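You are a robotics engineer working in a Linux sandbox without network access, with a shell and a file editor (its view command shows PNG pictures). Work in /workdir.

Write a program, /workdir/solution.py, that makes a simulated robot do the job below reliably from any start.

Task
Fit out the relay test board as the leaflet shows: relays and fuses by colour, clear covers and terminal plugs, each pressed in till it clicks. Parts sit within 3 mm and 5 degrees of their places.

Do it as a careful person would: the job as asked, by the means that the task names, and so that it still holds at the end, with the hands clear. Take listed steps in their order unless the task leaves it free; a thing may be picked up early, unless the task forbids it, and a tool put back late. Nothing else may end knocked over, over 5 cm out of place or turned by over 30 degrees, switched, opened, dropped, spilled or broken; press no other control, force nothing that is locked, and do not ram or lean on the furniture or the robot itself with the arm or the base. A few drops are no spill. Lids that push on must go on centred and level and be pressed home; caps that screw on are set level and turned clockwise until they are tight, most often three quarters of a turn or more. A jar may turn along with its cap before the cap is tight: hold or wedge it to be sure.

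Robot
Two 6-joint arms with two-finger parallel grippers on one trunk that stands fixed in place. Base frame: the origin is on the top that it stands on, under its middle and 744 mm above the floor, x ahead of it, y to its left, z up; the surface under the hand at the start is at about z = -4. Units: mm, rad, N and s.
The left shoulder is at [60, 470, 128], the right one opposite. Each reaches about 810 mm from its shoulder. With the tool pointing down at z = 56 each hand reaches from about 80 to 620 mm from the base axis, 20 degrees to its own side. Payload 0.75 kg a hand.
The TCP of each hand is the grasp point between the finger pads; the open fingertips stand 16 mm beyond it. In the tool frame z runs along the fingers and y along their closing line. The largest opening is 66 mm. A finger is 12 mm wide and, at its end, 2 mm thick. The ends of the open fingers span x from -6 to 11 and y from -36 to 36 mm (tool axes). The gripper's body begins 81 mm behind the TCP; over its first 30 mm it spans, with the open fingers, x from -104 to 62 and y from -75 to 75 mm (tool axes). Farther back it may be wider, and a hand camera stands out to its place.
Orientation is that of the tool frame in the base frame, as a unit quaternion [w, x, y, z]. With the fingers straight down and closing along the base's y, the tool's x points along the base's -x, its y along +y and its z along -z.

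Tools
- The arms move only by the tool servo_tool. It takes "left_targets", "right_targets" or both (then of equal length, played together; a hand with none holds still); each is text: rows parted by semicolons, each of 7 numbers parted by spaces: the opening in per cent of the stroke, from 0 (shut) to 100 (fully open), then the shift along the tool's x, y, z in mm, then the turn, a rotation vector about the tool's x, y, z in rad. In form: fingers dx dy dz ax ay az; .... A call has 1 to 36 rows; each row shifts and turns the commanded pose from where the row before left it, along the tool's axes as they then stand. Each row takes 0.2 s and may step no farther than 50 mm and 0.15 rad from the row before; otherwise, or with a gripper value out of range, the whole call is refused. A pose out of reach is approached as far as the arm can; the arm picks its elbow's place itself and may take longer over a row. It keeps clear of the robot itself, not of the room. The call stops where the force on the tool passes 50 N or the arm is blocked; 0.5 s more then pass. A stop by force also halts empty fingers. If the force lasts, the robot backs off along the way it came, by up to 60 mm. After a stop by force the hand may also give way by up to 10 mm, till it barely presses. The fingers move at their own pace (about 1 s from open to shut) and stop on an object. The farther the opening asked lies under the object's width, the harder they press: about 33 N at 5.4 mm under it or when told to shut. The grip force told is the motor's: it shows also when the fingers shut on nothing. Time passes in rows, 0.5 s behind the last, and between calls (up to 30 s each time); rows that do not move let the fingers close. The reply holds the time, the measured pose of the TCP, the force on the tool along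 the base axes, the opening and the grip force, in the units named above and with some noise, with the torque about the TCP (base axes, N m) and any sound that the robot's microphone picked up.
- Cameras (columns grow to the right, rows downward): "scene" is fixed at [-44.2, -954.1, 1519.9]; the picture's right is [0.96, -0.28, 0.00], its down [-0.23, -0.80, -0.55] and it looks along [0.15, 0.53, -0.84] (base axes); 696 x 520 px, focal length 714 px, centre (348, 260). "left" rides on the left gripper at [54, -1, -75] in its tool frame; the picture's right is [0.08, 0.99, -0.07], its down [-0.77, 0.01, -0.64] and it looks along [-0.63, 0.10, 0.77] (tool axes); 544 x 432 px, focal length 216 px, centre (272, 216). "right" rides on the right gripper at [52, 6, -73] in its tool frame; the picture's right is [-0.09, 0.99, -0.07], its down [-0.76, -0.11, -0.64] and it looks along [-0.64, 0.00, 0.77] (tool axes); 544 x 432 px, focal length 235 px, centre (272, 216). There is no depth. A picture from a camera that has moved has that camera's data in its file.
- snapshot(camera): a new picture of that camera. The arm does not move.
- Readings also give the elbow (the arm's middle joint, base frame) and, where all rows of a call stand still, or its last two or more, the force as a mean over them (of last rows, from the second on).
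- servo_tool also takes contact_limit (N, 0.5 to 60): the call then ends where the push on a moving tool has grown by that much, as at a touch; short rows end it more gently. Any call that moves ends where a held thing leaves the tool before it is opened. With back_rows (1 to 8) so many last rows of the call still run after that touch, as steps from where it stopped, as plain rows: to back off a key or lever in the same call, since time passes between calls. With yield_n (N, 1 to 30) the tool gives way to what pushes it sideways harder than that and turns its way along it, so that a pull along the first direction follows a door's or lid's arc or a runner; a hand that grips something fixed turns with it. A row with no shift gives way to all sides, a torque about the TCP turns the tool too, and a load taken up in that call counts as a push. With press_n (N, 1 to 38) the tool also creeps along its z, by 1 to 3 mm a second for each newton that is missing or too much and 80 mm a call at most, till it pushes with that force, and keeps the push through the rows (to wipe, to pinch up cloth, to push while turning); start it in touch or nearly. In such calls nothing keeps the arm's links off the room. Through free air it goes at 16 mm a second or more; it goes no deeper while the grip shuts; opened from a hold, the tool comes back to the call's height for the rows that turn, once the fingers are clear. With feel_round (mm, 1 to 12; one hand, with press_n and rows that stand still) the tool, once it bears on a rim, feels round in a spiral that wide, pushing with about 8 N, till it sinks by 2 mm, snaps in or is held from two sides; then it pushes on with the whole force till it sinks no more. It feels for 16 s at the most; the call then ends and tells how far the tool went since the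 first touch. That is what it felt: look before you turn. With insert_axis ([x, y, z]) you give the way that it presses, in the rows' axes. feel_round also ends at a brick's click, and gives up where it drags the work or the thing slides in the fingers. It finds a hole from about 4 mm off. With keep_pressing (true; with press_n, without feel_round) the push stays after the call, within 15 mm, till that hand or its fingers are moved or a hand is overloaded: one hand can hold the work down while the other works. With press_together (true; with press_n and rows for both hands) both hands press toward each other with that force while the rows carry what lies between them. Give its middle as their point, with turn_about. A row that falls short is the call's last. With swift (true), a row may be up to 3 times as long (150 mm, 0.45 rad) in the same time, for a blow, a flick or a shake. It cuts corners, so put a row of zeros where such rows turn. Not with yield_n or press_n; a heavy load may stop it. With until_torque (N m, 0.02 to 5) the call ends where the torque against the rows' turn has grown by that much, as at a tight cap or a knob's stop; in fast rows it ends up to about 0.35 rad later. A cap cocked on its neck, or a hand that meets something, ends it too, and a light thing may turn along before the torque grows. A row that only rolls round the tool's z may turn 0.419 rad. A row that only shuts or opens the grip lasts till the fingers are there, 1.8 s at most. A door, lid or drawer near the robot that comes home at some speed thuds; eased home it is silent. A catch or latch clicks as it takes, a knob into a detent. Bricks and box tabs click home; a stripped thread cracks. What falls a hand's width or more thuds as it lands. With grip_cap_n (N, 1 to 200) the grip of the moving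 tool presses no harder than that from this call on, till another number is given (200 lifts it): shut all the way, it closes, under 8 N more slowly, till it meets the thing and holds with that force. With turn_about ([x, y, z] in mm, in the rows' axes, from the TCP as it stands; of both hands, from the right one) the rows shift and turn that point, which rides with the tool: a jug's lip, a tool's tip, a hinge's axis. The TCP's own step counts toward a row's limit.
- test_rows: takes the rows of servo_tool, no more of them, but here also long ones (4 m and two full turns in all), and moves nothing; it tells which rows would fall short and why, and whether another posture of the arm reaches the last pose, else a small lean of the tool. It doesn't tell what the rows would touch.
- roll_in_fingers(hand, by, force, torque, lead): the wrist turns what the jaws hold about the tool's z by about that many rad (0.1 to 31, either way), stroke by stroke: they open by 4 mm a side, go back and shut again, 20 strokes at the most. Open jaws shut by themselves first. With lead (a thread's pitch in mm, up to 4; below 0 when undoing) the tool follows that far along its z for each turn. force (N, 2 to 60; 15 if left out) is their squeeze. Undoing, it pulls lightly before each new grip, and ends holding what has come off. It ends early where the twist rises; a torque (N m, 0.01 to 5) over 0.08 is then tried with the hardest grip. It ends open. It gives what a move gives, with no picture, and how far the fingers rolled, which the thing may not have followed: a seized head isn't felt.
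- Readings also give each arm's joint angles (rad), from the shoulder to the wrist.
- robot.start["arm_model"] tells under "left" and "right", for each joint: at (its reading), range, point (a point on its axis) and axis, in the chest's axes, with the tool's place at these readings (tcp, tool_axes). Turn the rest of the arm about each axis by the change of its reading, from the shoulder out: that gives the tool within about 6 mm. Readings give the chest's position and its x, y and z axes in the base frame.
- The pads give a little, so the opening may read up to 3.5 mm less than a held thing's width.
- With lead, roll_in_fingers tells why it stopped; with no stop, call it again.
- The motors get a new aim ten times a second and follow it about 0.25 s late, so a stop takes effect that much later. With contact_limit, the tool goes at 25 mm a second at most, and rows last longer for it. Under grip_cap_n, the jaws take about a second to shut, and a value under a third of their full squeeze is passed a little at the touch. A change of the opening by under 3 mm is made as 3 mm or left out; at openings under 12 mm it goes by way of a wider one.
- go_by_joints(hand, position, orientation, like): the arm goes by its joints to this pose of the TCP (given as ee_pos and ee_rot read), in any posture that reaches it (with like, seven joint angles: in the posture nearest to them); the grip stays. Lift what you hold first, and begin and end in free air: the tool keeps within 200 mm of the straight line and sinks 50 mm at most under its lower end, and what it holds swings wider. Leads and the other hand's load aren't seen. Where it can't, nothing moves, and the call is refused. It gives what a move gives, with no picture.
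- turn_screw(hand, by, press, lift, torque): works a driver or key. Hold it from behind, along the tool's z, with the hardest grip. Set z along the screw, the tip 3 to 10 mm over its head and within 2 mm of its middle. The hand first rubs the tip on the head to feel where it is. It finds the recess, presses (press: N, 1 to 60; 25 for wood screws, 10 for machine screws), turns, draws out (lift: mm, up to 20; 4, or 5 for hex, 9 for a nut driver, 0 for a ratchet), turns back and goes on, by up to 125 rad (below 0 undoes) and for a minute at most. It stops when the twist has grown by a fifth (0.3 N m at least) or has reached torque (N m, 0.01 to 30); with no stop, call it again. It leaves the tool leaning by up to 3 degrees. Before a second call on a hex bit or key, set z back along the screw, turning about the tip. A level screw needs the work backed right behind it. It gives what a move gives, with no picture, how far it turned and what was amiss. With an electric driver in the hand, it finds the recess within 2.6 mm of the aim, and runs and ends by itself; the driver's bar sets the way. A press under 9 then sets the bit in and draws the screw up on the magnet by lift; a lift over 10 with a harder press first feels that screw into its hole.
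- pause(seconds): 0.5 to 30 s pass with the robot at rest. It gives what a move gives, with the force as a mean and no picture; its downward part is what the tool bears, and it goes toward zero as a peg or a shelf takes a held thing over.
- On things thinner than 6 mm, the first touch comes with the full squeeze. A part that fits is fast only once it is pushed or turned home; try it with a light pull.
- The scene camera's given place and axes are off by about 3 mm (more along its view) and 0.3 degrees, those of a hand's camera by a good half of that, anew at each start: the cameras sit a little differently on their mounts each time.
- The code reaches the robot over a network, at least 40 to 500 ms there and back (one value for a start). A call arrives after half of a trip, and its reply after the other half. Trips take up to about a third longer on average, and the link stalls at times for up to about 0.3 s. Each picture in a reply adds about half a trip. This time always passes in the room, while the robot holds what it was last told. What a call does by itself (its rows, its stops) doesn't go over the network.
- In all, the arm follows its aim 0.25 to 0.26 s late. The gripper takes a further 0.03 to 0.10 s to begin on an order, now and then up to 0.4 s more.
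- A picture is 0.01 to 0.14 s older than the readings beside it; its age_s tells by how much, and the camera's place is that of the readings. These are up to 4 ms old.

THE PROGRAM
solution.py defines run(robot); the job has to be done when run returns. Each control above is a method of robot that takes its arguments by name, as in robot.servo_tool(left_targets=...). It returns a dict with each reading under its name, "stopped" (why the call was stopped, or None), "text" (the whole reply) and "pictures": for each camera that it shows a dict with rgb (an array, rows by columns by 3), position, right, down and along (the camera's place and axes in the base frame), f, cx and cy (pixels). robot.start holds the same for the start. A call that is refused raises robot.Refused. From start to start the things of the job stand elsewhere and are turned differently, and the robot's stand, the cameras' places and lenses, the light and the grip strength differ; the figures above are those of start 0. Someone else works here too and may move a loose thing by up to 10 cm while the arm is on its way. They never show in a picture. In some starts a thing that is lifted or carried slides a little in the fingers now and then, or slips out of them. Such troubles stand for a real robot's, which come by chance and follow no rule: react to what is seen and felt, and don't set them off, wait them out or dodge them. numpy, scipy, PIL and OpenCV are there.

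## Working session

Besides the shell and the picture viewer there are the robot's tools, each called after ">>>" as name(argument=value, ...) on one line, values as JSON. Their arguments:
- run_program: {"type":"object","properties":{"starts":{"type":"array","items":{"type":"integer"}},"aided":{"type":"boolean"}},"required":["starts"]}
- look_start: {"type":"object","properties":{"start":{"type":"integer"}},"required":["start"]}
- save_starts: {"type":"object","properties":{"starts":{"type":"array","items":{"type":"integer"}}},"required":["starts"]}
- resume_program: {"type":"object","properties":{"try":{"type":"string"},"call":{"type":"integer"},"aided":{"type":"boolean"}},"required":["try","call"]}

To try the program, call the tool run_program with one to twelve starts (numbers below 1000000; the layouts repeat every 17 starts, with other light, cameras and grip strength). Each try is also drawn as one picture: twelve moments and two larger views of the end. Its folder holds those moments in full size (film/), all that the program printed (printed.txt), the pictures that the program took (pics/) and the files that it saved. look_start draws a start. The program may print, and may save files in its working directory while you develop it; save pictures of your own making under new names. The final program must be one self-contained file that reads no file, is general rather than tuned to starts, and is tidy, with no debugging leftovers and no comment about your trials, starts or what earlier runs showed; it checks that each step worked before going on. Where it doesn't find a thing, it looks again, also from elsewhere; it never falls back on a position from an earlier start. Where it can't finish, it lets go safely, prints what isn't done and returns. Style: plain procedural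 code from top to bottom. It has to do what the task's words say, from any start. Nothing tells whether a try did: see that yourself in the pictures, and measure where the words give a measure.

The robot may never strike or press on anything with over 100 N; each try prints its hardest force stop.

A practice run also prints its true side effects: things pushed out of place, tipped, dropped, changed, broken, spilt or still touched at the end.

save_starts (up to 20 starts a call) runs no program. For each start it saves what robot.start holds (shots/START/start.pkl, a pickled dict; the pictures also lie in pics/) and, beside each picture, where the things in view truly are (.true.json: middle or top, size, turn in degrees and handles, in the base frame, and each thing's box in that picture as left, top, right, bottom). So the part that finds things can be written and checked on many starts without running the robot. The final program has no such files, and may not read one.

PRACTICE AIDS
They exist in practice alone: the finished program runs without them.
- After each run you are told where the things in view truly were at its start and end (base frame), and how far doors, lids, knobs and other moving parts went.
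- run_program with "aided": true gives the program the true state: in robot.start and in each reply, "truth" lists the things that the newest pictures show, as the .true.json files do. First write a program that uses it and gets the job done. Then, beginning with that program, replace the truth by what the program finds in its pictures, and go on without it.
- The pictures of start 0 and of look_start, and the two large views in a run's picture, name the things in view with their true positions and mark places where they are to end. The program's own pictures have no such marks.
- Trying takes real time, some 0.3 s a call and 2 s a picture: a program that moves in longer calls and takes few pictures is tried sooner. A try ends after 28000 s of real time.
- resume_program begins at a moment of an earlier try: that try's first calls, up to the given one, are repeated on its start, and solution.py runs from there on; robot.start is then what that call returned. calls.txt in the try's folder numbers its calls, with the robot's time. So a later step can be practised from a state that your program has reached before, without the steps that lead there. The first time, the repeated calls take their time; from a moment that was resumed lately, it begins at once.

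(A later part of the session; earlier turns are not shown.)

```bash
cd /workdir && cat src/i_run.py src/g_plan.py
```

```text
# ---------------------------------------------------------------- the job

SURVEY = ((180, 290, 0, 15), (410, 340, 0, 15), (400, 200, -90, -15), (230, 110, -70, -10),
          (270, 130, 75, -10), (300, 280, 0, 15))
STEPS = (("relay", "blue"), ("relay", "yellow"), ("cover", "clear"), ("fuse", "blue"), ("fuse", "red"), ("plug", "green"))


def survey(job):
    """Looks over the bench from high up with both hands; gives the views, or None if no board shows."""
    views = []
    for arm in job["arms"].values():
        mount_camera(arm)
    for arm in sorted(job["arms"].values(), key=lambda arm: -abs(arm["pose"][1, 3])):
        park(job, arm)
    for arm in job["arms"].values():
        for x, y, yaw, pitch in SURVEY:
            travel(job, arm, tool_at((x, y * arm["sign"], 255), yaw * arm["sign"], pitch))
            views.append((arm, look(arm)))
    for arm, view in views[2:4] + views[8:10] + views:
        if len(arm["sightings"]) < 2 and "searched" not in view:
            view["searched"] = True
            view = located(arm, view)
            found = spot_board(view, mesh(board_faces(), job["size"]))
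            debug("spot", found["quality"], found["support"])
            if found["quality"] > 0.4 and found["support"] > 60:
                note_sighting(job, arm, view, found)
    return views if "board" in job else None


def best_row(job, kind):
    """Of all sightings of a kind, the leaflet's pictures among them, those that most surely stand in a row."""
    def weight(part):
        return part["score"] - KINDS[kind]["sure"] + 0.05 * part["seen"]

    parts = sorted((part for part in job["parts"] if part["kind"] == kind), key=weight)
    rows = [[part for part in parts if apart(part, hub) < 140][-len(CHANNELS):] for hub in parts]
    return max(rows, key=lambda row: sum(map(weight, row)) + 0.2 * len(row), default=[])


def take_stock(job, views):
    """Finds the parts and whatever else stands on the bench in the survey's views."""
    job["floor"] = job["board"][2, 3] - 14.5 * job["size"]
    job["shapes"] = {(kind, colour): mesh(facts["faces"](colour), job["size"])
                     for kind, facts in KINDS.items() for colour in facts["colours"]}
    job["plate"], job["parts"] = mesh(board_faces(), job["size"]), []
    views = [(arm, located(arm, view)) for arm, view in views]
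    note_parts(job, [part for arm, view in views for part in spot_parts(job, view, np.array([270, 300 * arm["sign"]]), 300)])
    job["parts"] = [part for kind in KINDS for part in best_row(job, kind)]
    job["last seen"] = {kind: job["board"][:3, 3] for kind in KINDS} | {part["kind"]: middle_of(part) for part in job["parts"]}
    covers = [part for part in job["parts"] if part["kind"] == "cover"]
    for rank, part in enumerate(sorted(covers, key=lambda part: -abs(part["pose"][1, 3])), 1):
        part["rank"] = rank
    survey_clutter(job, [view for _, view in views])
    debug("stock", len(job["parts"]), [(p["kind"], p["seen"], round(p["score"], 2)) for p in job["parts"]])


def study_board(job):
    """Views the board closely from several sides, to calibrate both arms and read the seats' colour labels."""
    labels = [(kind, y) for kind in ("relay", "fuse") for y in CHANNELS]
    warmth = np.zeros(len(labels))
    for arm in list(job["arms"].values())[::-1]:
        for distance, yaw, pitch in ((215, 0, -25), (170, 0, 5), (160, -75, 0), (160, 75, 10)):
            target = carry(job["board"], (0, 20 * arm["sign"], 0))
            view = look_at(job, arm, target, distance, [heading(job["board"]) + yaw * arm["sign"]], pitch)
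            plate = mesh(board_faces(), job["size"])
            found = search(view, plate, [job["board"]], 20, spread(8, 3))
            if found["quality"] < 0.42:
                found = spot_board(view, plate)
            debug("study", found["quality"], found["support"])
            if found["quality"] > 0.4:
                marks = mesh([face for kind, y in labels for face in label_faces(kind, y, "white")], job["size"])
                shown = draw(view, [(marks, found["pose"]), (plate, found["pose"])] + view["fingers"], 1)[0]
                warmth += [tone(view["rgb"][shown == number])[:, 2].sum() for number in range(len(labels))]
                note_sighting(job, arm, view, found)
    debug("labels", warmth)
    return {label: KINDS[label[0]]["colours"][int(warm > 0)] for label, warm in zip(labels, warmth)}


def lay_out_seats(job, labels):
    marks = [face for (kind, y), colour in labels.items() for face in label_faces(kind, y, colour)]
    job["plate"] = mesh(board_faces() + marks, job["size"])
    for (kind, facts), (number, y) in product(KINDS.items(), enumerate(CHANNELS, 1)):
        colour = labels.get((kind, y), facts["colours"][0])
        job["seats"].append({"name": "%s %s %d" % (colour, kind, number), "kind": kind, "colour": colour, "done": False,
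                             "channel": number, "shape": job["shapes"][kind, colour],
                             "place": frame(np.insert(facts["seat"], 1, y) * job["size"])})


def main(robot):
    job = {"arms": {side: arm_of(robot, side) for side in ("left", "right")}, "size": 1.0, "row": 0.5, "unsecured": 0,
           "parts": [], "seats": [], "vacated": [], "failed": [], "clutter": np.zeros(GRID_SHAPE, np.float32)}
    views = survey(job)
    if views is None:
        print("Nothing is done: the board was not found.")
        return
    take_stock(job, views)
    labels = study_board(job)
    take_stock(job, views)
    lay_out_seats(job, labels)
    SAVE(job)
    for _ in range(2):
        attempts = dict.fromkeys(STEPS, 20)
        while due := [step for step in STEPS if attempts[step] and empty_seats(job, step)]:
            attempts[due[0]] = attempts[due[0]] - 1 if fill_one(job, empty_seats(job, due[0])) else 0
    for arm in job["arms"].values():
        park(job, arm)
    missing = [seat["name"] for seat in job["seats"] if not seat["done"]]
    print("Not fitted: " + ", ".join(missing) if missing else "All parts are fitted.")
# ---------------------------------------------------------------- keeping clear of things

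SWAY = np.vstack([circle(0, 0, radius, 8) for radius in (0, 1.5, 3.5, 6)])
HEADROOM = 62


def survey_clutter(job, views):
    """Maps how tall things may stand: space is free wherever some view sees the bare bench through it."""
    levels = job["floor"] + np.arange(0, 240, 10)
    free, seen = np.zeros((len(levels), *CELLS.shape[:2]), bool), np.zeros(CELLS.shape[:2], bool)
    for view in views:
        paint_maps(view)
        bare = np.uint8(~grown(view["hidden"] | ~bare_bench(view), 1))
        seen |= from_above(view, np.uint8(~view["hidden"]), job["floor"]) > 0
        free |= np.array([from_above(view, bare, z) > 0 for z in levels])
    heights = np.float32(10 * np.cumprod(~free, 0).sum(0) * seen)
    job["bare"] = ~grown(~free[0] | on_board(job, CELLS), 8)
    for part in job["parts"]:
        for other in neighbours_of(job, part):
            cv2.line(heights, *project(PLAN, [middle_of(part), middle_of(other)]).astype(int), 0, 23)
    own_foot = (CELLS[..., 0] < 185) & (np.abs(CELLS[..., 1]) > 340)
    heights[grown(on_board(job, CELLS), 3) | own_foot] = 0
    heights = cv2.dilate(cv2.erode(heights, np.ones((3, 3))), cv2.getStructuringElement(cv2.MORPH_ELLIPSE, (9, 9)))
    job["clutter"] = job["floor"] - 7 + 1.05 * cv2.resize(heights[::-1], None, fx=5 / GRID, fy=5 / GRID)


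def clear_ground(job, part):
    """Takes the clutter off the map where a close look has shown a part instead."""
    row, column = map(int, cell_of(middle_of(part)))
    if job["clutter"][row, column] > job["floor"] + 5:
        cv2.circle(job["clutter"], (column, row), int(55 / GRID), job["floor"] - 7, -1)


def relief(job, without=None):
    """The height of everything on the bench but one part."""
    things = fixtures(job) + [(part["shape"], part["pose"]) for part in job["parts"] if part is not without]
    tops = []
    for shape, pose in things:
        corners = carry(pose, shape["corners"])
        upward = np.flatnonzero(shape["normals"] @ pose[2, :3] > 0.2)
        tops += [corners[shape["first"][face]:][:shape["counts"][face]] for face in upward]
    heights = np.full_like(job["clutter"], -99)
    for top in sorted(tops, key=lambda top: top[:, 2].max()):
        outline = np.round(((top[:, :2] - GRID_CORNER) / GRID - 0.5) * 8).astype(np.int32)
        cv2.fillConvexPoly(heights, outline, float(top[:, 2].max()), shift=3)
    return np.maximum(heights, job["clutter"])


def outline_of(faces, spacing):
    """Points along all edges of a shape."""
    lines = [np.linspace(a, b, int(np.linalg.norm(a - b) / spacing) + 2)
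             for face, _ in faces for a, b in zip(face, np.roll(face, 1, 0))]
    return np.unique(np.vstack(lines).round(1), axis=0)


@lru_cache
def body_outline():
    """The hand's rail, its camera, the bracket opposite that and the wrist."""
    body = [(-28, 28, 76, -108, -80), (30, 68, 15, -98, -66), (-106, -30, 24, -150, -99), (-38, 38, 38, -230, -108)]
    return outline_of([face for measures in body for face in box(*measures, "finger")], 14)


@lru_cache
def hand_outline(width):
    return np.vstack([outline_of(blade_faces(width), 5), outline_of(knuckle_faces(width), 14), body_outline()])


def risk(heights, arm, joints, width, load=np.zeros((0, 3))):
    """How close the arm, its hand and what it holds come to things: 0 when clear, over 40 when they touch."""
    tool, _, places = forward(arm, joints + arm["error"][:6])
    links = np.vstack([np.linspace(places[1], places[2], 14), np.linspace(places[2], places[4], 14)])
    links = (links[:, None] + [(0, 0, -35), (22, 22, -30), (22, -22, -30), (-22, 22, -30), (-22, -22, -30)]).reshape(-1, 3)
    points = np.vstack([carry(true_pose(arm, joints, arm["error"]), np.vstack([hand_outline(round(width)), load])), links])
    points = points[points[:, 2] < 260]
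    depth = np.clip((heights[cell_of(points[:, :2] + SWAY[:, None])] - points[:, 2]) / 4, 0, 1)
    return depth.max(1, initial=0).reshape(4, 8).max(1) @ (30, 10, 4, 1) + 0.5 * depth.sum(1).mean()


def make_room(job, arm):
    """Parks the other arm, if it is out over the bench."""
    for other in job["arms"].values():
        if other is not arm and not other.get("parked", True):
            park(job, other)


def route(heights, arm, target, load):
    """The joint readings on the way to a posture, raised by as much as it takes to stay clear."""
    ways = []
    for lift in (0, 0.06, 0.13, 0.25, 0.4, 0.6):
        stops = [joints - (0, lift * (forward(arm, joints)[0][2, 3] < 250), 0, 0, 0, 0) for joints in (arm["joints"], target)]
        stops = [arm["joints"], *stops, target] if lift else stops
        path = [joints for a, b in zip(stops, stops[1:]) for joints in swing(arm, a, b)]
        danger = sum(risk(heights, arm, joints, max(arm["width"], arm["opening"]), load) for joints in path[2:-2])
        ways.append((danger + 20 * lift, path))
        if danger < 1:
            break
    debug("travel", arm["side"], [round(way[0]) for way in ways])
    return min(ways, key=lambda way: way[0])[1]


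def travel(job, arm, goal, load=np.zeros((0, 3))):
    """Swings the arm to a pose; false if it doesn't get there, or loses its load."""
    target = posture(arm, goal, 0.02)
    if target is None:
        return False
    make_room(job, arm)
    arm["parked"] = False
    for _ in range(2):
        through = send(arm, led(arm, route(relief(job) + 8, arm, target, load)), free=True)
        if len(load) and not holding(arm):
            return False
        if through:
            return True
    return np.linalg.norm(gap(arm["pose"], goal)[:3]) < 12


def tool_at(place, yaw=0, pitch=0):
    return frame(place) @ about("z", yaw) @ about("y", pitch) @ DOWN


def park(job, arm):
    travel(job, arm, tool_at((200, 380 * arm["sign"], 275)))
    arm["parked"] = True


def viewpoints(job, arm, target, distance, yaws, pitch):
    """Clear poses from which the hand's camera sees a point beside the fingers, the best first."""
    heights, poses = relief(job) + 10, []
    across = np.cross(unit((target - arm["points"][0]) * (1, 1, 0)), (0, 0, 1))
    for farther, lean, (rank, yaw) in product((0, 40, 90, 150), (0, 12, -12, 24, 36), enumerate(yaws)):
        sight = carry(arm["eye"], (distance + farther) * unit(np.array([0, -0.42, 1])))
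        pose = frame(target, rotation(across * np.radians(lean))) @ tool_at((0, 0, 0), yaw, pitch) @ frame(-sight)
        cost = farther / 10 + abs(lean) / 8 + 0.5 * max(rank - 1, 0)
        joints = posture(arm, pose) if sum(other < cost for other, _ in poses) < 12 else None
        if joints is not None:
            poses.append((cost + risk(heights, arm, joints, STROKE) + 0.1 * abs(joints[5] - arm["joints"][5]), pose))
    return [pose for _, pose in sorted(poses, key=lambda choice: choice[0])]


def look_at(job, arm, target, distance, yaws, pitch=-10):
    arm["opening"] = STROKE
    make_room(job, arm)
    for pose in viewpoints(job, arm, target, distance, yaws, pitch):
        if clears_body(arm, pose):
            travel(job, arm, pose)
            break
    return look(arm)


# ---------------------------------------------------------------- choosing a grasp

PITCHES = (0, 12, -12, 22, -22, 32, -32, 45, -45, 90, -90, 135, -135, 180)


def hold_of(part, grasp):
    """The tool's pose in the part's frame, and the width that the fingers must clear."""
    yaw, pitch = grasp
    x, z, width = np.array(KINDS[part["kind"]]["grips"][yaw // 90 % 2]) * part["shape"]["size"]
    return tool_at((x, 0, z), yaw, pitch) @ frame(-TIP), width


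def grasps_at(job, part, pose):
    """For each arm and grasp that can hold the part at this pose: its cost and the opening to use.

    Leaning and stretching cost, as do a hand as low as the trays' rims, a grasp that has failed here
    and one from which the camera can't see how a fuse stands over its holder.
    """
    heights, choices = relief(job, part), {}
    for arm, grasp in product(job["arms"].values(), product((0, 90, 180, 270), PITCHES)):
        hold, width = hold_of(part, grasp)
        lean = tilt(pose @ hold @ DOWN)
        joints = posture(arm, pose @ hold) if lean < 56 else None
        if joints is not None and posture(arm, up(HEADROOM) @ pose @ hold, 0.04) is not None:
            cost = (lean / 20) ** 2 + (0, 3, 1, 3)[grasp[0] // 90] + 100 * max(0.8 - joints[2], 0) ** 2
            cost += 12 * min((pose @ hold)[2, 0], 0) ** 2
            cost += np.clip(4 * (job["floor"] + 14 - carry(pose @ hold, body_outline())[:, 2].min()), 0, 80)
            cost += 40 * sum(np.linalg.norm(gap(failed, pose @ hold) * np.repeat((1, 60), 3)) < 15 for failed in job["failed"])
            if part["kind"] == "fuse" and tilt(pose) < 20 and on_board(job, pose[:3, 3]):
                cost += 45 * (lean > 27) + 70 * (width < 12) + ((pose @ hold)[0, 0] > 0)
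            choices[arm["side"], grasp] = min((cost + extra + risk(heights, arm, joints, width + spare), width + spare)
                                              for spare, extra in ((13, 0), (9, 1), (6, 4)))
    return choices


def cheapest(here, there):
    """The cost of the best grasp that works at both places, and that grasp."""
    return min(((here[key][0] + there[key][0], key) for key in here if key in there), default=(np.inf, None))


def resting_places(job, part):
    """Poses in which the part could be put down, to be taken afresh."""
    free = [*job["vacated"], *(CELLS[::6, ::6][job["bare"][::6, ::6]] + (0, 0, job["floor"] - 4))]
    others = [middle_of(other) for other in job["parts"] if other is not part]
    spots = []
    for spot in sorted(free, key=lambda spot: np.linalg.norm(spot - (middle_of(part) + job["board"][:3, 3]) / 2)):
        if len(spots) < 4 and 90 < spot[0] < 440 and all(np.linalg.norm((spot - other)[:2]) > 50 for other in others):
            if all(np.linalg.norm(spot - other) > 100 for other in spots):
                spots.append(spot)
    rests = [rest for rest in rests_of(part["shape"]) if tilt(rest) < tilt(part["pose"]) - 45
             or rest[2, :3] @ part["pose"][2, :3] > 0.7]
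    return [frame(spot) @ about("z", yaw) @ rest for rest in rests for spot in spots for yaw in range(0, 360, 45)]


def stopovers(job, part, seat):
    """Where a part may wait for a better grasp. A fuse doesn't stand by itself, but it does in a free holder."""
    if part["kind"] != "fuse":
        return resting_places(job, part)
    holders = [job["board"] @ other["place"] @ about("z", yaw) for other in job["seats"] for yaw in (0, 180)
               if other["kind"] == "fuse" and other is not seat and not other["done"]]
    return holders + [rest for rest in resting_places(job, part) if tilt(rest) > 45]


def usable(job, part, key, pose):
    """Whether the robot agrees that this arm can hold the part there with this grasp."""
    make_room(job, job["arms"][key[0]])
    return clears_body(job["arms"][key[0]], pose @ hold_of(part, key[1])[0])


def cheapest_usable(job, part, here, there, goal):
    """Like cheapest, but strikes out the grasps that the robot can't take up."""
    while True:
        cost, key = cheapest(here, there)
        if key is not None and not usable(job, part, key, part["pose"]):
            del here[key]
        elif key is not None and not usable(job, part, key, goal):
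            del there[key]
        else:
            return cost, key


def plan_move(job, part, seat):
    """Where to take a part next: straight to its seat, or else to a place from which that works better."""
    here = grasps_at(job, part, part["pose"])
    places = [seat["place"] @ about("z", yaw) for yaw in range(0, 360, KINDS[part["kind"]]["period"])]
    ends = sorted(((grasps_at(job, part, job["board"] @ place), place) for place in places), key=lambda end: cheapest(here, end[0])[0])
    best = (np.inf, None)
    for there, place in ends:
        if cheapest(here, there)[0] < best[0]:
            best = min(best, (*cheapest_usable(job, part, here, there, job["board"] @ place), there, place, None), key=lambda move: move[0])
    for rest in stopovers(job, part, seat):
        if best[0] < 45 and not (best[4] is not None and on_board(job, rest[:3, 3])):
            break
        between = grasps_at(job, part, rest)
        onward = 20 + min(150 + tilt(rest), *(cheapest(between, there)[0] for there, _ in ends))
        if cheapest(here, between)[0] + onward < best[0]:
            cost, key = cheapest_usable(job, part, here, between, rest)
            place = inverse(job["board"]) @ rest if on_board(job, rest[:3, 3]) else None
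            best = min(best, (cost + onward, key, between, place, rest), key=lambda move: move[0])
    if best[1] is None:
        return None
    cost, key, there, place, rest = best
    debug("plan", cost, key, here[key], there[key], "seat" if rest is None else rest[:3, 3])
    return {"arm": job["arms"][key[0]], "grasp": key[1], "take": here[key][1], "leave": there[key][1],
            "place": place, "rest": rest}


def spare_place(job, part, move, origin):
    """Where to put the held part down: as planned, else on the handiest free spot, else where it came from."""
    if move["place"] is None:
        return move["rest"]
    arm, heights, hold = move["arm"], relief(job), inverse(part["held"])
    choices = [(35, origin)]
    for number, rest in enumerate(resting_places(job, part)):
        joints = posture(arm, rest @ hold)
        if joints is not None and posture(arm, up(HEADROOM) @ rest @ hold) is not None:
            choices.append((risk(heights, arm, joints, move["take"]) + number // 8 + abs(joints[5] - arm["joints"][5]), rest))
    return next((rest for _, rest in sorted(choices, key=lambda choice: choice[0]) if clears_body(arm, rest @ hold)), origin)
```

```bash
cd /workdir && cat src/d_vision.py src/e_board.py
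```

```text
# ---------------------------------------------------------------- pictures

FINE = 2
CRISP = 0.75
TONES = np.array([[1, 1, 1], [2.1, -2.1, 0], [1.2, 1.2, -2.4]], np.float32).T / 3
COLOURS = np.array(list(PAINT.values()), np.float32)
PLAN = {"rgb": np.zeros((260, 150)), "f": 2000.0, "centre": np.array([75, 130]), "fingers": [],
        "pose": frame((300, 0, 10000), np.diag([1.0, -1.0, -1.0]))}
CELLS = np.dstack([*np.meshgrid(300 + 5.0 * np.arange(-75, 75), -5.0 * np.arange(-130, 130)), PLAN["rgb"]])
GRID, GRID_CORNER, GRID_SHAPE = 2.0, np.array([-77.5, -647.5]), (650, 375)


def tone(rgb):
    """Log brightness, red against green, and yellow against blue."""
    return np.log(np.maximum(rgb, 0) + np.float32(0.06)) @ TONES


def blur_of(rgb):
    """How wide a camera draws a sharp edge, judged by how much more blur it takes to flatten the edges."""
    grey = rgb.astype(np.float32).mean(2)
    before, after = [np.hypot(cv2.Sobel(image, -1, 1, 0), cv2.Sobel(image, -1, 0, 1))
                     for image in (grey, cv2.GaussianBlur(grey, (0, 0), 1.5))]
    edges = (after > np.percentile(after, 98)) & (cv2.Canny(np.uint8(cv2.GaussianBlur(grey, (0, 0), 1)), 30, 60) > 0)
    return 1.5 / np.sqrt(max(np.median(before[edges] / after[edges]) ** 2 - 1, 1))


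def view_of(picture, tints):
    """A picture with its colour cast taken out, and sharpened if its camera is a soft one."""
    axes = Rotation.from_matrix(np.array([picture[k] for k in ("right", "down", "along")]).T).as_matrix()
    rgb = soft = picture["rgb"].astype(np.float32) / tints["white"]
    for _ in range(2 * (tints["blur"] > CRISP + 0.05)):
        rgb = rgb + soft - cv2.GaussianBlur(rgb, (0, 0), np.sqrt(tints["blur"] ** 2 - CRISP ** 2))
    return {"rgb": np.maximum(rgb, 0), "bench": tints["bench"], "f": picture["f"], "fingers": [],
            "centre": np.array([picture["cx"], picture["cy"]]) - 0.5, "pose": frame(picture["position"], axes)}


def pixels(view, points):
    """Where points given in the camera's frame show."""
    return view["f"] * points[..., :2] / np.maximum(points[..., 2:], 1) + view["centre"]


def project(view, points):
    return pixels(view, carry(inverse(view["pose"]), points))


def ray_to_height(view, pixel, z):
    ray = view["pose"][:3, :3] @ np.r_[(pixel - view["centre"]) / view["f"], 1]
    return view["pose"][:3, 3] + ray * (z - view["pose"][2, 3]) / min(ray[2], -1e-3)


def sample(image, at, border=cv2.BORDER_REPLICATE):
    at = at.astype(np.float32)
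    return cv2.remap(image, at[..., 0], at[..., 1], cv2.INTER_LINEAR, borderMode=border)


def from_above(view, image, z):
    """An image of this view, laid onto the plan of the bench at height z."""
    return sample(image, project(view, CELLS + (0, 0, z)).clip(-9, 9999), cv2.BORDER_CONSTANT)


def tints_of(picture):
    """The colour that a camera gives to bright, plain things, the hue that it gives to the bench, and its blur."""
    rgb = cv2.blur(picture["rgb"], (5, 5)).reshape(-1, 3)[::7].astype(np.float32)
    plain = rgb[rgb.min(1) > 0.62 * rgb.max(1)]
    low, high = np.percentile(plain.sum(1), [84, 96])
    tints = {"white": plain[(plain.sum(1) >= low) & (plain.sum(1) <= high)].mean(0), "bench": None,
             "blur": blur_of(picture["rgb"])}
    view = view_of(picture, tints)
    hues = tone(from_above(view, view["rgb"], 0))[50:-50, 25:-35, 1:]
    return dict(tints, bench=np.median(hues[np.linalg.norm(hues, axis=2) > 0.16], 0))


def window(view, point, radius):
    """The part of a view that shows everything within this distance of a point."""
    paint_maps(view)
    at = project(view, point + radius * np.vstack([np.eye(3), -np.eye(3)]))
    low = np.clip(at.min(0) - 10, 0, np.array(view["rgb"].shape[1::-1]) - 20).astype(int)
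    high = np.maximum(at.max(0) + 10, low + 20).astype(int)
    cut = np.s_[low[1]:high[1], low[0]:high[0]]
    return dict(view, rgb=view["rgb"][cut].copy(), maps=view["maps"][(..., *cut)], hidden=view["hidden"][cut],
                centre=view["centre"] - low, fingers=view["fingers"] if view["hidden"][cut].any() else [])


def in_front(polygon):
    """The part of a polygon that lies before the lens."""
    depth, kept = polygon[:, 2] - 6, []
    for i in range(len(polygon)):
        if depth[i - 1] * depth[i] < 0:
            kept.append(polygon[i - 1] + (polygon[i] - polygon[i - 1]) * depth[i - 1] / (depth[i - 1] - depth[i]))
        if depth[i] >= 0:
            kept.append(polygon[i])
    return np.array(kept)


def draw(view, things, fine=FINE):
    """Which face of the (mesh, pose) pairs shows at each pixel, with the faces' planes, paints and normals."""
    height, width = np.array(view["rgb"].shape[:2]) * fine
    shown = np.full((height, width), -1, np.int16)
    nearness = np.zeros((height, width), np.float32)
    across = (((np.arange(width) + 0.5) / fine - 0.5 - view["centre"][0]) / view["f"]).astype(np.float32)
    down = (((np.arange(height) + 0.5) / fine - 0.5 - view["centre"][1]) / view["f"]).astype(np.float32)
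    planes, base = [], 0
    for shape, pose in things:
        local = inverse(view["pose"]) @ pose
        corners, normals = carry(local, shape["corners"]), shape["normals"] @ local[:3, :3].T
        reach = np.sum(normals * corners[shape["first"]], 1)
        planes.append((normals / np.minimum(reach, -1e-3)[:, None]).astype(np.float32))
        for face in np.flatnonzero(reach < -1e-3):
            polygon = corners[shape["first"][face]:][:shape["counts"][face]]
            if polygon[:, 2].min() < 6:
                polygon = in_front(polygon)
                if len(polygon) < 3:
                    continue
            outline = (pixels(view, polygon) + 0.5) * fine - 0.5
            x0, y0 = np.maximum(outline.min(0), 0).astype(int)
            x1, y1 = np.minimum(outline.max(0) + 2, (width, height)).astype(int)
            if x1 <= x0 or y1 <= y0:
                continue
            mask = np.zeros((y1 - y0, x1 - x0), np.uint8)
            cv2.fillConvexPoly(mask, np.round((outline - (x0, y0)) * 8).astype(np.int32), 1, shift=3)
            a, b, c = planes[-1][face]
            near = (a * across[x0:x1] + c + b * down[y0:y1, None]) * mask
            nearer = near > nearness[y0:y1, x0:x1]
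            np.copyto(nearness[y0:y1, x0:x1], near, where=nearer)
            shown[y0:y1, x0:x1][nearer] = base + face
        base += len(normals)
    paints = np.concatenate([shape["paint"] for shape, _ in things] + [[-1]])
    normals = np.vstack([shape["normals"] @ pose[:3, :3].T for shape, pose in things] + [np.zeros(3)])
    return shown, np.vstack(planes + [np.zeros(3)]), paints, normals


def shaded(paints, normals):
    return COLOURS[paints] * (0.72 + 0.36 * normals[:, 2:]).astype(np.float32)


def visible_edges(view, shape, pose, others):
    """Points along the shape's visible edges, with their outward normals in the picture and both sides' colours."""
    shown, planes, paints, normals = draw(view, [(shape, pose)] + list(others) + view["fingers"])
    local = inverse(view["pose"]) @ pose
    corners = carry(local, shape["corners"])
    start, end = pixels(view, corners), pixels(view, corners[shape["following"]])
    length = np.linalg.norm(end - start, axis=1)
    facing = -np.sum((shape["normals"] @ local[:3, :3].T)[shape["owner"]] * unit(corners), 1)
    usable = (facing > 0) & (np.minimum(corners[:, 2], corners[shape["following"], 2]) > 10) & (length > 1.2)
    count = np.where(usable, np.clip(np.round(length / 4), 1, 40), 0).astype(int)
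    edge = np.repeat(np.arange(len(count)), count)
    part = ((np.arange(len(edge)) - (np.cumsum(count) - count)[edge] + 0.5) / count[edge])[:, None]
    points = shape["corners"][edge] * (1 - part) + shape["corners"][shape["following"][edge]] * part
    seen = carry(local, points)
    at, outward = pixels(view, seen), unit(end - start)[edge][:, ::-1] * (-1, 1)
    keep = np.all((at > 4) & (at < np.array(view["rgb"].shape[1::-1]) - 5), 1)
    sides = []
    for offset in (-0.8, 0.8):
        spot = np.round((at + offset * outward + 0.5) * FINE - 0.5).astype(int) * keep[:, None]
        sides.append(shown[spot[:, 1], spot[:, 0]])
    inner, outer = sides
    beyond = np.sum(planes[outer] * seen, 1)
    same_paint = paints[inner] == paints[outer]
    keep &= (inner == shape["owner"][edge]) | ((paints[inner] == shape["paint"][shape["owner"][edge]])
                                              & ~same_paint & (np.sum(planes[inner] * seen, 1) < 1.04)
                                              & (np.sum(normals[inner] * normals[shape["owner"][edge]], 1) > 0.7))
    keep &= (beyond < 1.002) & ~(same_paint & (np.sum(normals[inner] * normals[outer], 1) > 0.6))
    keep &= ~(same_paint & (paints[inner] >= PAINTS.index("clear")))
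    colours = shaded(paints, normals)
    weight = np.minimum(length[edge] / count[edge], 4) / 4 * np.where(same_paint & (beyond > 0.998), 0.5, 1)
    return {"points": points[keep], "at": at[keep], "outward": outward[keep], "weight": weight[keep],
            "inner": colours[inner[keep]], "outer": colours[outer[keep]], "open": outer[keep] < 0,
            "paint": paints[inner[keep]], "beside": paints[outer[keep]], "sheen": np.clip(1.2 - 2 * facing[edge[keep]], 0.1, 0.6),
            "edge": edge[keep], "part": part[keep]}


def likeness(tones, colours, slack=1.0):
    miss = (tones - tone(colours)) / (np.array([0.6, 0.26, 0.3], np.float32) * slack)
    return np.exp(-0.5 * np.sum(miss * miss, -1))


def edge_candidates(view, edges, reach):
    """For each edge point, the offsets along its normal at which such an edge shows, and how clearly."""
    steps = np.arange(-2 * reach - 4, 2 * reach + 5) / 2
    line = edges["at"][:, None] + steps[:, None] * edges["outward"][:, None]
    along = edges["outward"][:, None, ::-1] * (1, -1)
    rgb = sum(sample(view["rgb"], line + along * tap) for tap in (-1.3, 0, 1.3)) / 3
    tones = tone(rgb)
    change = (rgb[:, 5:-3] - rgb[:, 3:-5]) / np.sqrt(rgb[:, 4:-4].mean(2, keepdims=True) + 0.05)
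    strength = np.linalg.norm(change, axis=2)
    inner, outer = edges["inner"][:, None], edges["outer"][:, None]
    glossy = edges["beside"] == PAINTS.index("laminate")
    unknown = (edges["open"] | glossy)[:, None]
    expected = np.where(unknown[..., None], rgb[:, 8:] - inner, outer - inner)
    agrees = np.sum(unit(change) * unit(expected), 2)
    sure = np.linalg.norm(expected, axis=2) > 0.2 * np.linalg.norm(inner, axis=2)
    sure &= (edges["paint"] != edges["beside"])[:, None]
    match = np.where(sure, np.clip(0.4 + agrees, 0.03, 1), 0.8)
    match *= 1 - (1 - edges["sheen"][:, None]) * (1 - likeness(tones[:, 1:-7], inner, 1.3))
    match *= np.where(unknown, 1, 0.25 + 0.75 * likeness(tones[:, 7:-1], outer, 1.3))
    clear = edges["paint"] == PAINTS.index("clear")
    strength[clear] = np.maximum(change[clear] @ np.float32([-1.6, -0.9, 2.5]), 0)
    match[clear] = 1
    before, here, after = strength[:, :-2], strength[:, 1:-1], strength[:, 2:]
    merit = (here > before) * (here >= after) * match[:, 1:-1] * here ** 2 / (here ** 2 + 0.07 ** 2)
    merit *= np.sqrt(here / ((strength * (match > 0.2)).max(1, keepdims=True) + 1e-3)).clip(0, 1)
    offset = steps[5:-5] + 0.25 * (after - before) / np.maximum(2 * here - before - after, 1e-6)
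    best = np.argsort(-merit, 1)[:, :4]
    return np.take_along_axis(offset, best, 1).clip(-reach, reach), np.take_along_axis(merit, best, 1)


def settle_edges(view, edges, offsets, merits, pose, prior, firmness, widths):
    """Moves the pose till its edges lie on the candidates; gives pose, support and information."""
    axes = view["pose"][:3, :3]
    for width in widths:
        arms = edges["points"] @ pose[:3, :3].T
        seen = (arms + pose[:3, 3] - view["pose"][:3, 3]) @ axes
        miss = offsets - np.sum((pixels(view, seen) - edges["at"]) * edges["outward"], 1)[:, None]
        pull = merits * np.exp(-0.5 * (miss / width) ** 2)
        total = pull.sum(1)
        slope = np.c_[edges["outward"], -np.sum(edges["outward"] * seen[:, :2], 1) / seen[:, 2]]
        slope = (slope * view["f"] / seen[:, 2:]) @ axes.T
        jacobian = np.c_[slope, np.cross(arms, slope)]
        weight = edges["weight"] * total / (total + 0.2) / max(width, 0.9) ** 2
        information = jacobian.T @ (jacobian * weight[:, None])
        push = jacobian.T @ (weight * np.sum(pull * miss, 1) / (total + 1e-9)) + firmness @ gap(pose, prior)
        pose = nudged(pose, np.linalg.solve(information + firmness, push))
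    edges["hit"] = (merits * np.exp(-0.5 * (miss / 0.9) ** 2)).max(1)
    edges["aim"] = np.sum(pull * offsets, 1) / (total + 1e-9)
    return pose, float(edges["hit"] @ edges["weight"]), information


def fit(view, shape, prior, firmness, others=(), start=None, reaches=(7, 3)):
    """Fits a shape's edges to the picture. Quality is the share of its outline that the picture bears out."""
    pose = prior if start is None else start
    for reach in reaches:
        edges = visible_edges(view, shape, pose, others)
        if len(edges["at"]) < 12:
            return {"pose": pose, "quality": 0.0, "support": 0.0, "information": np.zeros((6, 6))}
        offsets, merits = edge_candidates(view, edges, reach)
        stride = 0.55 * reach * np.median(carry(inverse(view["pose"]) @ pose, edges["points"])[:, 2]) / view["f"]
        shifts = [(0, 0)] + ([] if reach < 5 else list(circle(0, 0, stride, 6)))
        widths = np.geomspace(max(0.33 * reach, 1.2), 0.7, 9)
        trials = [settle_edges(view, edges, offsets, merits, frame(view["pose"][:3, :2] @ shift) @ pose,
                               prior, firmness, widths) for shift in shifts]
        pose, support, information = max(trials, key=lambda t: t[1] - 0.5 * gap(t[0], prior) @ firmness @ gap(t[0], prior))
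    return {"pose": pose, "quality": support / edges["weight"].sum(), "support": support,
            "information": information, "edges": edges}


def paint_maps(view):
    """How much each pixel looks like each paint; pixels behind the fingers are undecided."""
    if "maps" not in view:
        tones = tone(cv2.GaussianBlur(view["rgb"], (0, 0), 0.8))
        view["maps"] = np.array([likeness(tones, 0.85 * colour, 1.2) for colour in COLOURS])
        (red, yellow), (bench_red, bench_yellow) = tones.transpose(2, 0, 1)[1:], view["bench"]
        plain = np.interp(red, [bench_red, 0], [bench_yellow, -0.03])
        view["maps"][PAINTS.index("clear")] = np.clip((yellow - plain - 0.03) / 0.08, 0, 1) * (
            (yellow < 0.42) & (red > 0.85 * bench_red) & (red < 0.06 + 0.4 * yellow))
        view["hidden"] = np.zeros(tones.shape[:2], bool)
        if view["fingers"]:
            view["hidden"] = draw(view, view["fingers"], 1)[0] >= 0
        view["maps"][:, view["hidden"]] = 0.25
    return view["maps"]


def slide(view, shape, pose, reach):
    """Slides a shape across the picture to where its colours match best; gives the pose and the match."""
    maps = paint_maps(view)
    shown, _, paints, _ = draw(view, [(shape, pose)], 1)
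    inside = (shown >= 0).astype(np.uint8)
    rows, columns = np.nonzero(cv2.dilate(inside, np.ones((7, 7), np.uint8)))
    if inside.sum() < 20:
        return pose, 0.0
    chosen = np.random.default_rng(0).permutation(len(rows))[:500]
    rows, columns = rows[chosen], columns[chosen]
    paint = paints[shown[rows, columns]]
    counts = np.bincount(paint[paint >= 0], minlength=len(PAINTS))
    weight = np.where(paint >= 0, 1 / np.sqrt(counts[paint] + 10), 0)
    weight = np.where(paint >= 0, weight / weight.sum(), -0.3 / max(np.sum(paint < 0), 1))
    paint = np.where(paint >= 0, paint, counts.argmax())
    best = np.zeros(2, int)
    for stride, span in ((3, int(reach / 3) + 1), (1, 2)):
        shifts = best + stride * np.mgrid[-span:span + 1, -span:span + 1].reshape(2, -1).T
        scores = maps[paint, (rows + shifts[:, 1:]).clip(0, maps.shape[1] - 1),
                      (columns + shifts[:, :1]).clip(0, maps.shape[2] - 1)] @ weight
        best = shifts[scores.argmax()]
    middle = carry(pose, shape["corners"].mean(0))
    return frame(ray_to_height(view, project(view, middle) + best, middle[2]) - middle) @ pose, float(scores.max())


# ---------------------------------------------------------------- the cameras and the board

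def fingers_at(pose, width):
    return [(mesh(blade_faces(width) + knuckle_faces(width)), pose)]


def mount_camera(arm):
    """Finds where the hand's camera truly sits, from how it sees the fingers."""
    picture = arm["robot"].start["pictures"][arm["side"]]
    arm["tints"] = tints_of(picture)
    view = view_of(picture, arm["tints"])
    view["pose"] = inverse(arm["pose"]) @ view["pose"]
    blades, knuckles = mesh(blade_faces(arm["width"])), [(mesh(knuckle_faces(arm["width"])), np.eye(4))]
    fits = [fit(view, blades, np.eye(4), spread(2.5, 0.01), knuckles, frame((x, 0, 0)), (9, 5, 3)) for x in (-3, 0, 3)]
    best = max(fits, key=quality_of)
    arm["eye"] = inverse(best["pose"]) @ view["pose"] if best["quality"] > 0.55 else view["pose"]


def located(arm, view):
    """The view, placed by what is known of the arm's errors."""
    tool = true_pose(arm, view["joints"], arm["error"])
    return dict(view, pose=tool @ arm["eye"], fingers=fingers_at(tool, view["width"]))


def look(arm):
    picture = arm["robot"].snapshot(camera=arm["side"])["pictures"][arm["side"]]
    return located(arm, dict(view_of(picture, arm["tints"]), joints=arm["joints"], width=arm["width"]))


def quality_of(found):
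    return found["quality"]


def score_of(found):
    return found["score"]


def search(view, shape, guesses, reach, firmness, keep=3):
    """Slides each guess to its best place, fits the most likely ones and gives the best fit."""
    slid = sorted((slide(view, shape, guess, reach) for guess in guesses), key=lambda result: -result[1])
    fits = []
    for pose, match in slid[:keep]:
        found = fit(view, shape, pose, firmness, reaches=(7, 4, 3))
        fits.append(dict(found, score=found["quality"] + match))
    return max(fits, key=score_of)


def track(view, shape, pose, reach, firmness):
    """The best fit near a known pose: by its edges alone, or after sliding it by its colours."""
    slid, plain = search(view, shape, [pose], reach, firmness), fit(view, shape, pose, firmness, reaches=(6, 3))
    return max(slid, dict(plain, score=plain["quality"] + slid["score"] - slid["quality"]), key=score_of)


def spot_board(view, shape):
    """The board, wherever it lies between the arms and however it is turned."""
    maps = [from_above(view, image, 22) for image in paint_maps(view)]
    plan = dict(PLAN, maps=np.array([image - cv2.blur(image, (11, 11)) for image in maps]))
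    slid = [slide(plan, shape, frame((300, 0, 15)) @ about("z", yaw), 36) for yaw in range(0, 360, 8)]
    fits = []
    for rough, _ in sorted(slid, key=lambda result: -result[1])[:3]:
        sight = rough[:3, 3] - view["pose"][:3, 3]
        guesses = [frame(sight * far) @ rough @ about("z", yaw) for far in (-0.08, 0, 0.08) for yaw in (-4, 0, 4)]
        fits.append(search(view, shape, guesses, 12, spread(20, 5), keep=2))
    best = max(fits, key=quality_of)["pose"]
    pitch = (CHANNELS[0] - CHANNELS[1]) * shape["size"]
    fits = [fit(view, shape, best @ frame((0, shift * pitch, 0)), spread(20, 5)) for shift in (-1, 0, 1)]
    return max(fits, key=lambda found: found["quality"] * found["support"])


def calibrate(job):
    """Solves for the board's place, the size of things and the joints' errors from all sightings of the board."""
    arms = list(job["arms"].values())
    doubt = np.radians([0.4, 0.8, 1.2, 2.5, 2.5, 2.5, 0.01, 0.5, 0.6, 0.6, 0.6, 0.01])

    def misses(x):
        board, errors = frame(x[:3], about("z", x[3])), x[5:].reshape(2, 12)
        result = [(errors / doubt).ravel(), [(x[4] - 1) / 0.08, (x[2] - 15) / 10]]
        for arm, error in zip(arms, errors):
            for joints, seen, weight in arm["sightings"]:
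                camera = true_pose(arm, joints, error) @ arm["eye"]
                result.append(weight @ gap(camera @ frame(seen[:3, 3] * x[4], seen), board))
        return np.concatenate(result)

    first = np.r_[job["board"][:3, 3], heading(job["board"]), job["size"], arms[0]["error"], arms[1]["error"]]
    x = least_squares(misses, first, loss="soft_l1", f_scale=2, x_scale="jac", max_nfev=25).x
    job["board"], job["size"] = frame(x[:3], about("z", x[3])), x[4]
    for arm, error in zip(arms, x[5:].reshape(2, 12)):
        arm["error"], arm["pose"] = error, true_pose(arm, arm["joints"], error)
    debug("calibrate", x[:5], np.degrees(x[5:11]), np.degrees(x[17:23]), np.abs(misses(x)[26:]).max())


def note_sighting(job, arm, view, found):
    seen = inverse(view["pose"]) @ found["pose"]
    covariance = 4 * np.linalg.inv(found["information"] + 1e-3 * np.eye(6)) + np.linalg.inv(spread(0.6, 0.2))
    weight = np.linalg.inv(np.linalg.cholesky(covariance))
    arm["sightings"].append((view["joints"], frame(seen[:3, 3] / job["size"], seen), weight))
    job.setdefault("board", found["pose"])
    calibrate(job)
```

```bash
cd /workdir && cat src/f_parts.py
```

```text
# ---------------------------------------------------------------- finding the parts
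# seat: x and z of a fitted part on the board. rims: how far above that its foot meets an edge.
# period: the turn after which it is the same again. sure: the score from which a sighting counts.
# grips: for fingers that close along its y and along its x, the tips' x and z and the width to clear.
# top: x and z of the point to press on. lean: how far it tips back in its tray. twins: the turns about
# y and z, at the height "middle", that leave its body's outline the same.
# A part is "astray" if it may lie any way up.

KINDS = {
    "relay": {"faces": relay_faces, "colours": ("blue", "yellow"), "seat": (38.6, 4.65), "rims": (6.5,),
              "period": 360, "sure": 0.83, "grips": ((-3.6, 19, 24.5), (-0.5, 20, 31)), "top": (0, 39.2),
              "lean": 0, "middle": 24, "twins": [(0, 0)]},
    "cover": {"faces": cover_faces, "colours": ("clear",), "seat": (38.6, 11.15), "rims": (33, 5.8),
              "period": 180, "sure": 1.12, "grips": ((0, 22, 33), (0, 22, 39)), "top": (0, 39.3),
              "lean": 0, "middle": 19.65, "twins": [(0, 0), (90, 0), (180, 0), (270, 0)]},
    "fuse": {"faces": fuse_faces, "colours": ("blue", "red"), "seat": (-5.7, 2.4), "rims": (11.1,),
             "period": 180, "sure": 0.68, "grips": ((0, 19, 29), (0, 21, 9)), "top": (0, 32.2),
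             "lean": 0, "middle": 22, "twins": [(0, 0), (180, 0)]},
    "plug": {"faces": plug_faces, "colours": ("green",), "seat": (-44.6, 2.0), "rims": (15.3, 8.8),
             "period": 360, "sure": 0.92, "grips": ((1, 15, 24), (0, 19, 16.6)), "top": (2, 25.2),
             "lean": 3, "middle": 17.26, "twins": list(product((0, 90, 180, 270), (0, 180)))}}


def grown(mask, by):
    return cv2.dilate(np.uint8(mask), np.ones((2 * by + 1,) * 2, np.uint8)) > 0


def cell_of(points):
    """The rows and columns of points in the height maps."""
    cells = ((points[..., :2] - GRID_CORNER) / GRID).astype(int).clip(0, np.array(GRID_SHAPE[::-1]) - 1)
    return cells[..., 1], cells[..., 0]


def bare_bench(view):
    """Where the view shows the bench itself."""
    hues, bench = tone(cv2.blur(view["rgb"], (3, 3)))[..., 1:], view["bench"]
    along = hues @ bench / (bench @ bench)
    return (along > 0.5) & (np.linalg.norm(hues - along[..., None] * bench, axis=2) < 0.3 * np.linalg.norm(bench) * along)


def rests_of(shape):
    """The ways a part can rest on a flat top, upright first, each with its middle over the origin."""
    turns = [about("x", 0), about("y", 90), about("y", -90), about("x", 90), about("x", -90), about("x", 180)]
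    corners = np.vstack([shape["corners"], np.zeros(3)])
    middle = (corners.min(0) + corners.max(0)) / 2
    return [frame(-np.r_[carry(turn, middle)[:2], carry(turn, corners)[:, 2].min()]) @ turn for turn in turns]


def centre_of(part):
    return up(KINDS[part["kind"]]["middle"] * part["shape"]["size"])


def middle_of(part):
    return (part["pose"] @ centre_of(part))[:3, 3]


def apart(one, other):
    return np.linalg.norm((middle_of(one) - middle_of(other))[:2])


def neighbours_of(job, part):
    return [other for other in job["parts"] if apart(part, other) < 125]


def swivelled(part, turn):
    """The part's pose after a turn about its middle, given in the base's axes."""
    return frame(middle_of(part)) @ turn @ frame(-middle_of(part)) @ part["pose"]


def on_board(job, point):
    return np.all(np.abs(carry(inverse(job["board"]), point)[..., :2]) < np.array([69, 117]) * job["size"], -1)


def fixtures(job, board=None):
    """The board and what has been fitted to it, as (mesh, pose) pairs."""
    if "plate" not in job:
        return []
    board = job["board"] if board is None else board
    return [(job["plate"], board)] + [(seat["shape"], board @ seat["place"]) for seat in job["seats"] if seat["done"]]


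def unexplained(job, view):
    """The view, without the colours that the board and its fitted parts account for."""
    maps, things = paint_maps(view).copy(), fixtures(job)
    for layer in (things, [thing for thing in things if thing[0] is not job["shapes"]["cover", "clear"]]):
        shown, _, paints, _ = draw(view, layer, 1)
        for paint in map(PAINTS.index, ("copper", "blue", "yellow", "red", "green", "clear")):
            maps[paint, grown(paints[shown] == paint, 3)] = 0
    maps[PAINTS.index("green"), grown(paints[shown] == PAINTS.index("laminate"), 3)] *= 0.4
    return dict(view, maps=maps)


def paints_of(view, part):
    """The paint of the part at each pixel, or -1 where it doesn't show."""
    shown, _, paints, _ = draw(view, [(part["shape"], part["pose"])], 1)
    return np.where(view["hidden"], -1, paints[shown])


def share_in_view(view, part):
    at = project(view, carry(part["pose"], part["shape"]["corners"][ConvexHull(part["shape"]["corners"]).vertices]))
    return sample(np.float32(~view["hidden"]), at[None], cv2.BORDER_CONSTANT).mean()


def details_match(view, part):
    """How well a plug's screws and wire holes, or the paler patch of a cover's open side, bear out its pose."""
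    paints, tones = paints_of(view, part), tone(view["rgb"])
    own = paints == PAINTS.index(part["colour"])
    if part["kind"] == "plug" and own.any():
        green = np.clip(tones[..., 1] / min(np.median(tones[own, 1]), -0.1), 0, 1)
        return 6 * np.sum(0.7 - green[(paints >= 0) & ~own]) / own.sum()
    if part["kind"] == "cover" and own.any():
        corners = part["shape"]["corners"][-4:]
        rim = np.linspace(corners, np.roll(corners, 1, 0), 10)[1:-1].reshape(-1, 3)
        at = project(view, carry(part["pose"], np.array([0.7 * rim, 1.15 * rim])))
        inner, outer = sample(cv2.blur(tones[..., 2], (3, 3)), at)
        within = sample(np.float32(~grown(~own, 1)), at, cv2.BORDER_CONSTANT).min(0)
        return np.mean(within * np.clip((outer - inner) / 0.08, -1, 1))
    return 0.0


def best_turn(view, part, period, reach, firmness, keep):
    """The best fit of a part near its pose, however it is turned about the upright."""
    part = dict(part, score=-1.0)
    for yaws, span in ((range(0, period, 30), reach), (range(0, period, 90), 2), (range(15, period, 15), 2)):
        guesses = [swivelled(part, about("z", yaw)) for yaw in yaws]
        part = max(part, {**part, **search(view, part["shape"], guesses, span, firmness, keep)}, key=score_of)
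        if part["quality"] < 0.1:
            break
    return part


def agreed(poses, informations):
    """The pose that the fits of several views agree on, and how much they disagree."""
    weights = [np.linalg.inv(np.linalg.inv(one) + np.linalg.inv(spread(1.5, 2.5))) for one in informations]
    steps = [gap(poses[0], pose) for pose in poses]
    mean = np.linalg.solve(sum(weights), sum(weight @ step for weight, step in zip(weights, steps)))
    return nudged(poses[0], mean), sum((step - mean) @ weight @ (step - mean) for weight, step in zip(weights, steps))


def oddness(job, part):
    """How far a pose is from resting on one of the part's faces, on the bench and outside of tall things."""
    lean = min(np.linalg.norm(rest[2, :3] - part["pose"][2, :3]) for rest in rests_of(part["shape"]))
    height = carry(part["pose"], part["shape"]["corners"])[:, 2].min() - job["floor"]
    beyond = max(-8 - height, height - (55 if on_board(job, middle_of(part)) else 12), 0)
    buried = job["clutter"][cell_of(middle_of(part))] > job["floor"] + 200
    return np.clip(lean - 0.12, 0, 0.25) / 3 + beyond / 60 + 0.15 * buried


def clashes(job, part):
    """Whether a part would take up the room of a fitted one."""
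    fitted = [dict(seat, pose=job["board"] @ seat["place"]) for seat in job["seats"]
              if seat["done"] and (part["kind"], seat["kind"]) != ("cover", "relay")]
    return any(np.linalg.norm(middle_of(part) - middle_of(other)) < 15 for other in fitted)


def weighed(job, views, part, pose, firmness):
    """The part, fitted from this pose to all views and scored by them."""
    fits = [{**part, **track(view, part["shape"], pose, 6 * (len(views) - 1), firmness)} for view in views]
    pose, discord = agreed([one["pose"] for one in fits], [one["information"] + firmness for one in fits])
    part = dict(fits[0], pose=pose, details=np.mean([details_match(view, one) for view, one in zip(views, fits)]))
    return dict(part, score=np.mean([one["score"] for one in fits]) - oddness(job, part) - min(discord / 150, 0.3))


def likeliest(parts):
    return max(parts, key=lambda part: part["score"] + part["details"])


def patches(view, paint, level):
    """The plan of the bench at this height, showing where the view has patches of a paint."""
    plan = from_above(view, view["maps"][PAINTS.index(paint)] * ~(view["hidden"] | bare_bench(view)), level)
    if paint == "black":
        return 2 * (cv2.GaussianBlur(plan, (0, 0), 2.4) - 2 * cv2.GaussianBlur(plan, (0, 0), 8))
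    return cv2.GaussianBlur(plan, (0, 0), 2.4 if paint == "clear" else 1) / {"clear": 3, "green": 2.4, "copper": 1.8}.get(paint, 1)


def peak_of(plan, level):
    return CELLS[np.unravel_index(plan.argmax(), plan.shape)] + (0, 0, level)


def identify(job, views, point, kind, colour, astray, expected=False):
    """The part of this kind that the views show at a point, if any."""
    views, facts = [unexplained(job, window(view, point, 55)) for view in views], KINDS[kind]
    view, shape = views[0], job["shapes"][kind, colour]
    reach = (11 + 3 * (kind == "cover") + 12 * (len(views) > 1)) * view["f"] / np.linalg.norm(point - view["pose"][:3, 3])
    ground = job["board"][2, 3] + 8 if on_board(job, point) else job["floor"]
    firmness = spread((6, 6, 8), (5, 5, 12)) if astray else spread((6, 6, 3), (1, 1, 12))
    parts, keep = [], 3 + expected * (1 if astray else 6)
    for rest in rests_of(shape) if astray else [about("y", facts["lean"])]:
        part = {"kind": kind, "colour": colour, "shape": shape, "pose": rest, "astray": astray, "seen": 1, "rank": 0, "tried": []}
        height = middle_of(part)[2]
        part["pose"] = frame(ray_to_height(view, project(view, point), ground + height) - middle_of(part)) @ rest
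        parts.append(best_turn(view, part, 360 if astray else facts["period"], reach, firmness, keep))
    best = likeliest(weighed(job, views, part, part["pose"], firmness) for part in parts)
    twins = [best["pose"] @ centre_of(best) @ about("y", y) @ about("z", z) @ inverse(centre_of(best))
             for y, z in facts["twins"][1:] if astray or y == 0]
    best = likeliest([best] + [weighed(job, views, best, pose, firmness) for pose in twins])
    leans = [swivelled(best, frame(axes=rotation((x, y, 0)))) for x, y in circle(0, 0, 0.35, 6) if len(views) > 1]
    best = likeliest([best] + [weighed(job, views, best, pose, spread((6, 6, 8), 10)) for pose in leans])
    if best["score"] < facts["sure"] - 0.08 * (astray or expected) or share_in_view(view, best) < 0.7 or clashes(job, best):
        return None
    own = paints_of(view, best) == PAINTS.index(colour)
    colour = max(facts["colours"], key=lambda name: view["maps"][PAINTS.index(name)][own].sum())
    return dict(best, colour=colour, shape=job["shapes"][kind, colour])


def spot_parts(job, view, around, radius, kinds=tuple(KINDS), astray=False):
    """The loose parts that a view shows within this distance of a point, but for those that are known."""
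    rest, level = unexplained(job, view), job["floor"] + 24
    sight = unit(CELLS + (0, 0, level) - view["pose"][:3, 3])
    near = (np.linalg.norm(CELLS[..., :2] - around[:2], axis=2) < radius) & (sight[..., 2] < -0.6)
    known = [(part["shape"], part["pose"]) for part in job["parts"]] + fixtures(job) * (not astray)
    if known:
        rest["hidden"] = view["hidden"] | grown(draw(view, known, 1)[0] >= 0, 4)
    found = []
    for paint in ("yellow", "red", "blue", "copper", "green", "clear", "black"):
        suspects = {kind: colour for (kind, colour), shape in reversed(job["shapes"].items())
                    if kind in kinds and PAINTS.index(paint) in shape["paint"] and (paint != "black" or kind == "relay")}
        tried = ~near | (paint == "black") & grown(on_board(job, CELLS), 3)
        for _ in range((4 if astray else 9) * bool(suspects)):
            plan = patches(rest, paint, level) * ~tried
            if plan.max() < 0.17:
                break
            point = peak_of(plan, level)
            tried |= np.linalg.norm(CELLS[..., :2] - point[:2], axis=2) < 22
            parts = list(filter(None, (identify(job, [view], point, kind, colour, astray) for kind, colour in suspects.items())))
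            if parts:
                found.append(max(parts, key=score_of))
                rest["hidden"] = rest["hidden"] | grown(paints_of(view, found[-1]) >= 0, 1)
    return found


def note_parts(job, sighted):
    """Puts sighted parts on the list, the best sighting of each."""
    for part in sorted(sighted, key=score_of, reverse=True):
        known = [other for other in job["parts"] if apart(part, other) < 20]
        if known:
            known[0]["seen"] += 1
        else:
            job["parts"].append(part)


def forget(job, part):
    job["parts"] = [other for other in job["parts"] if other is not part]
```

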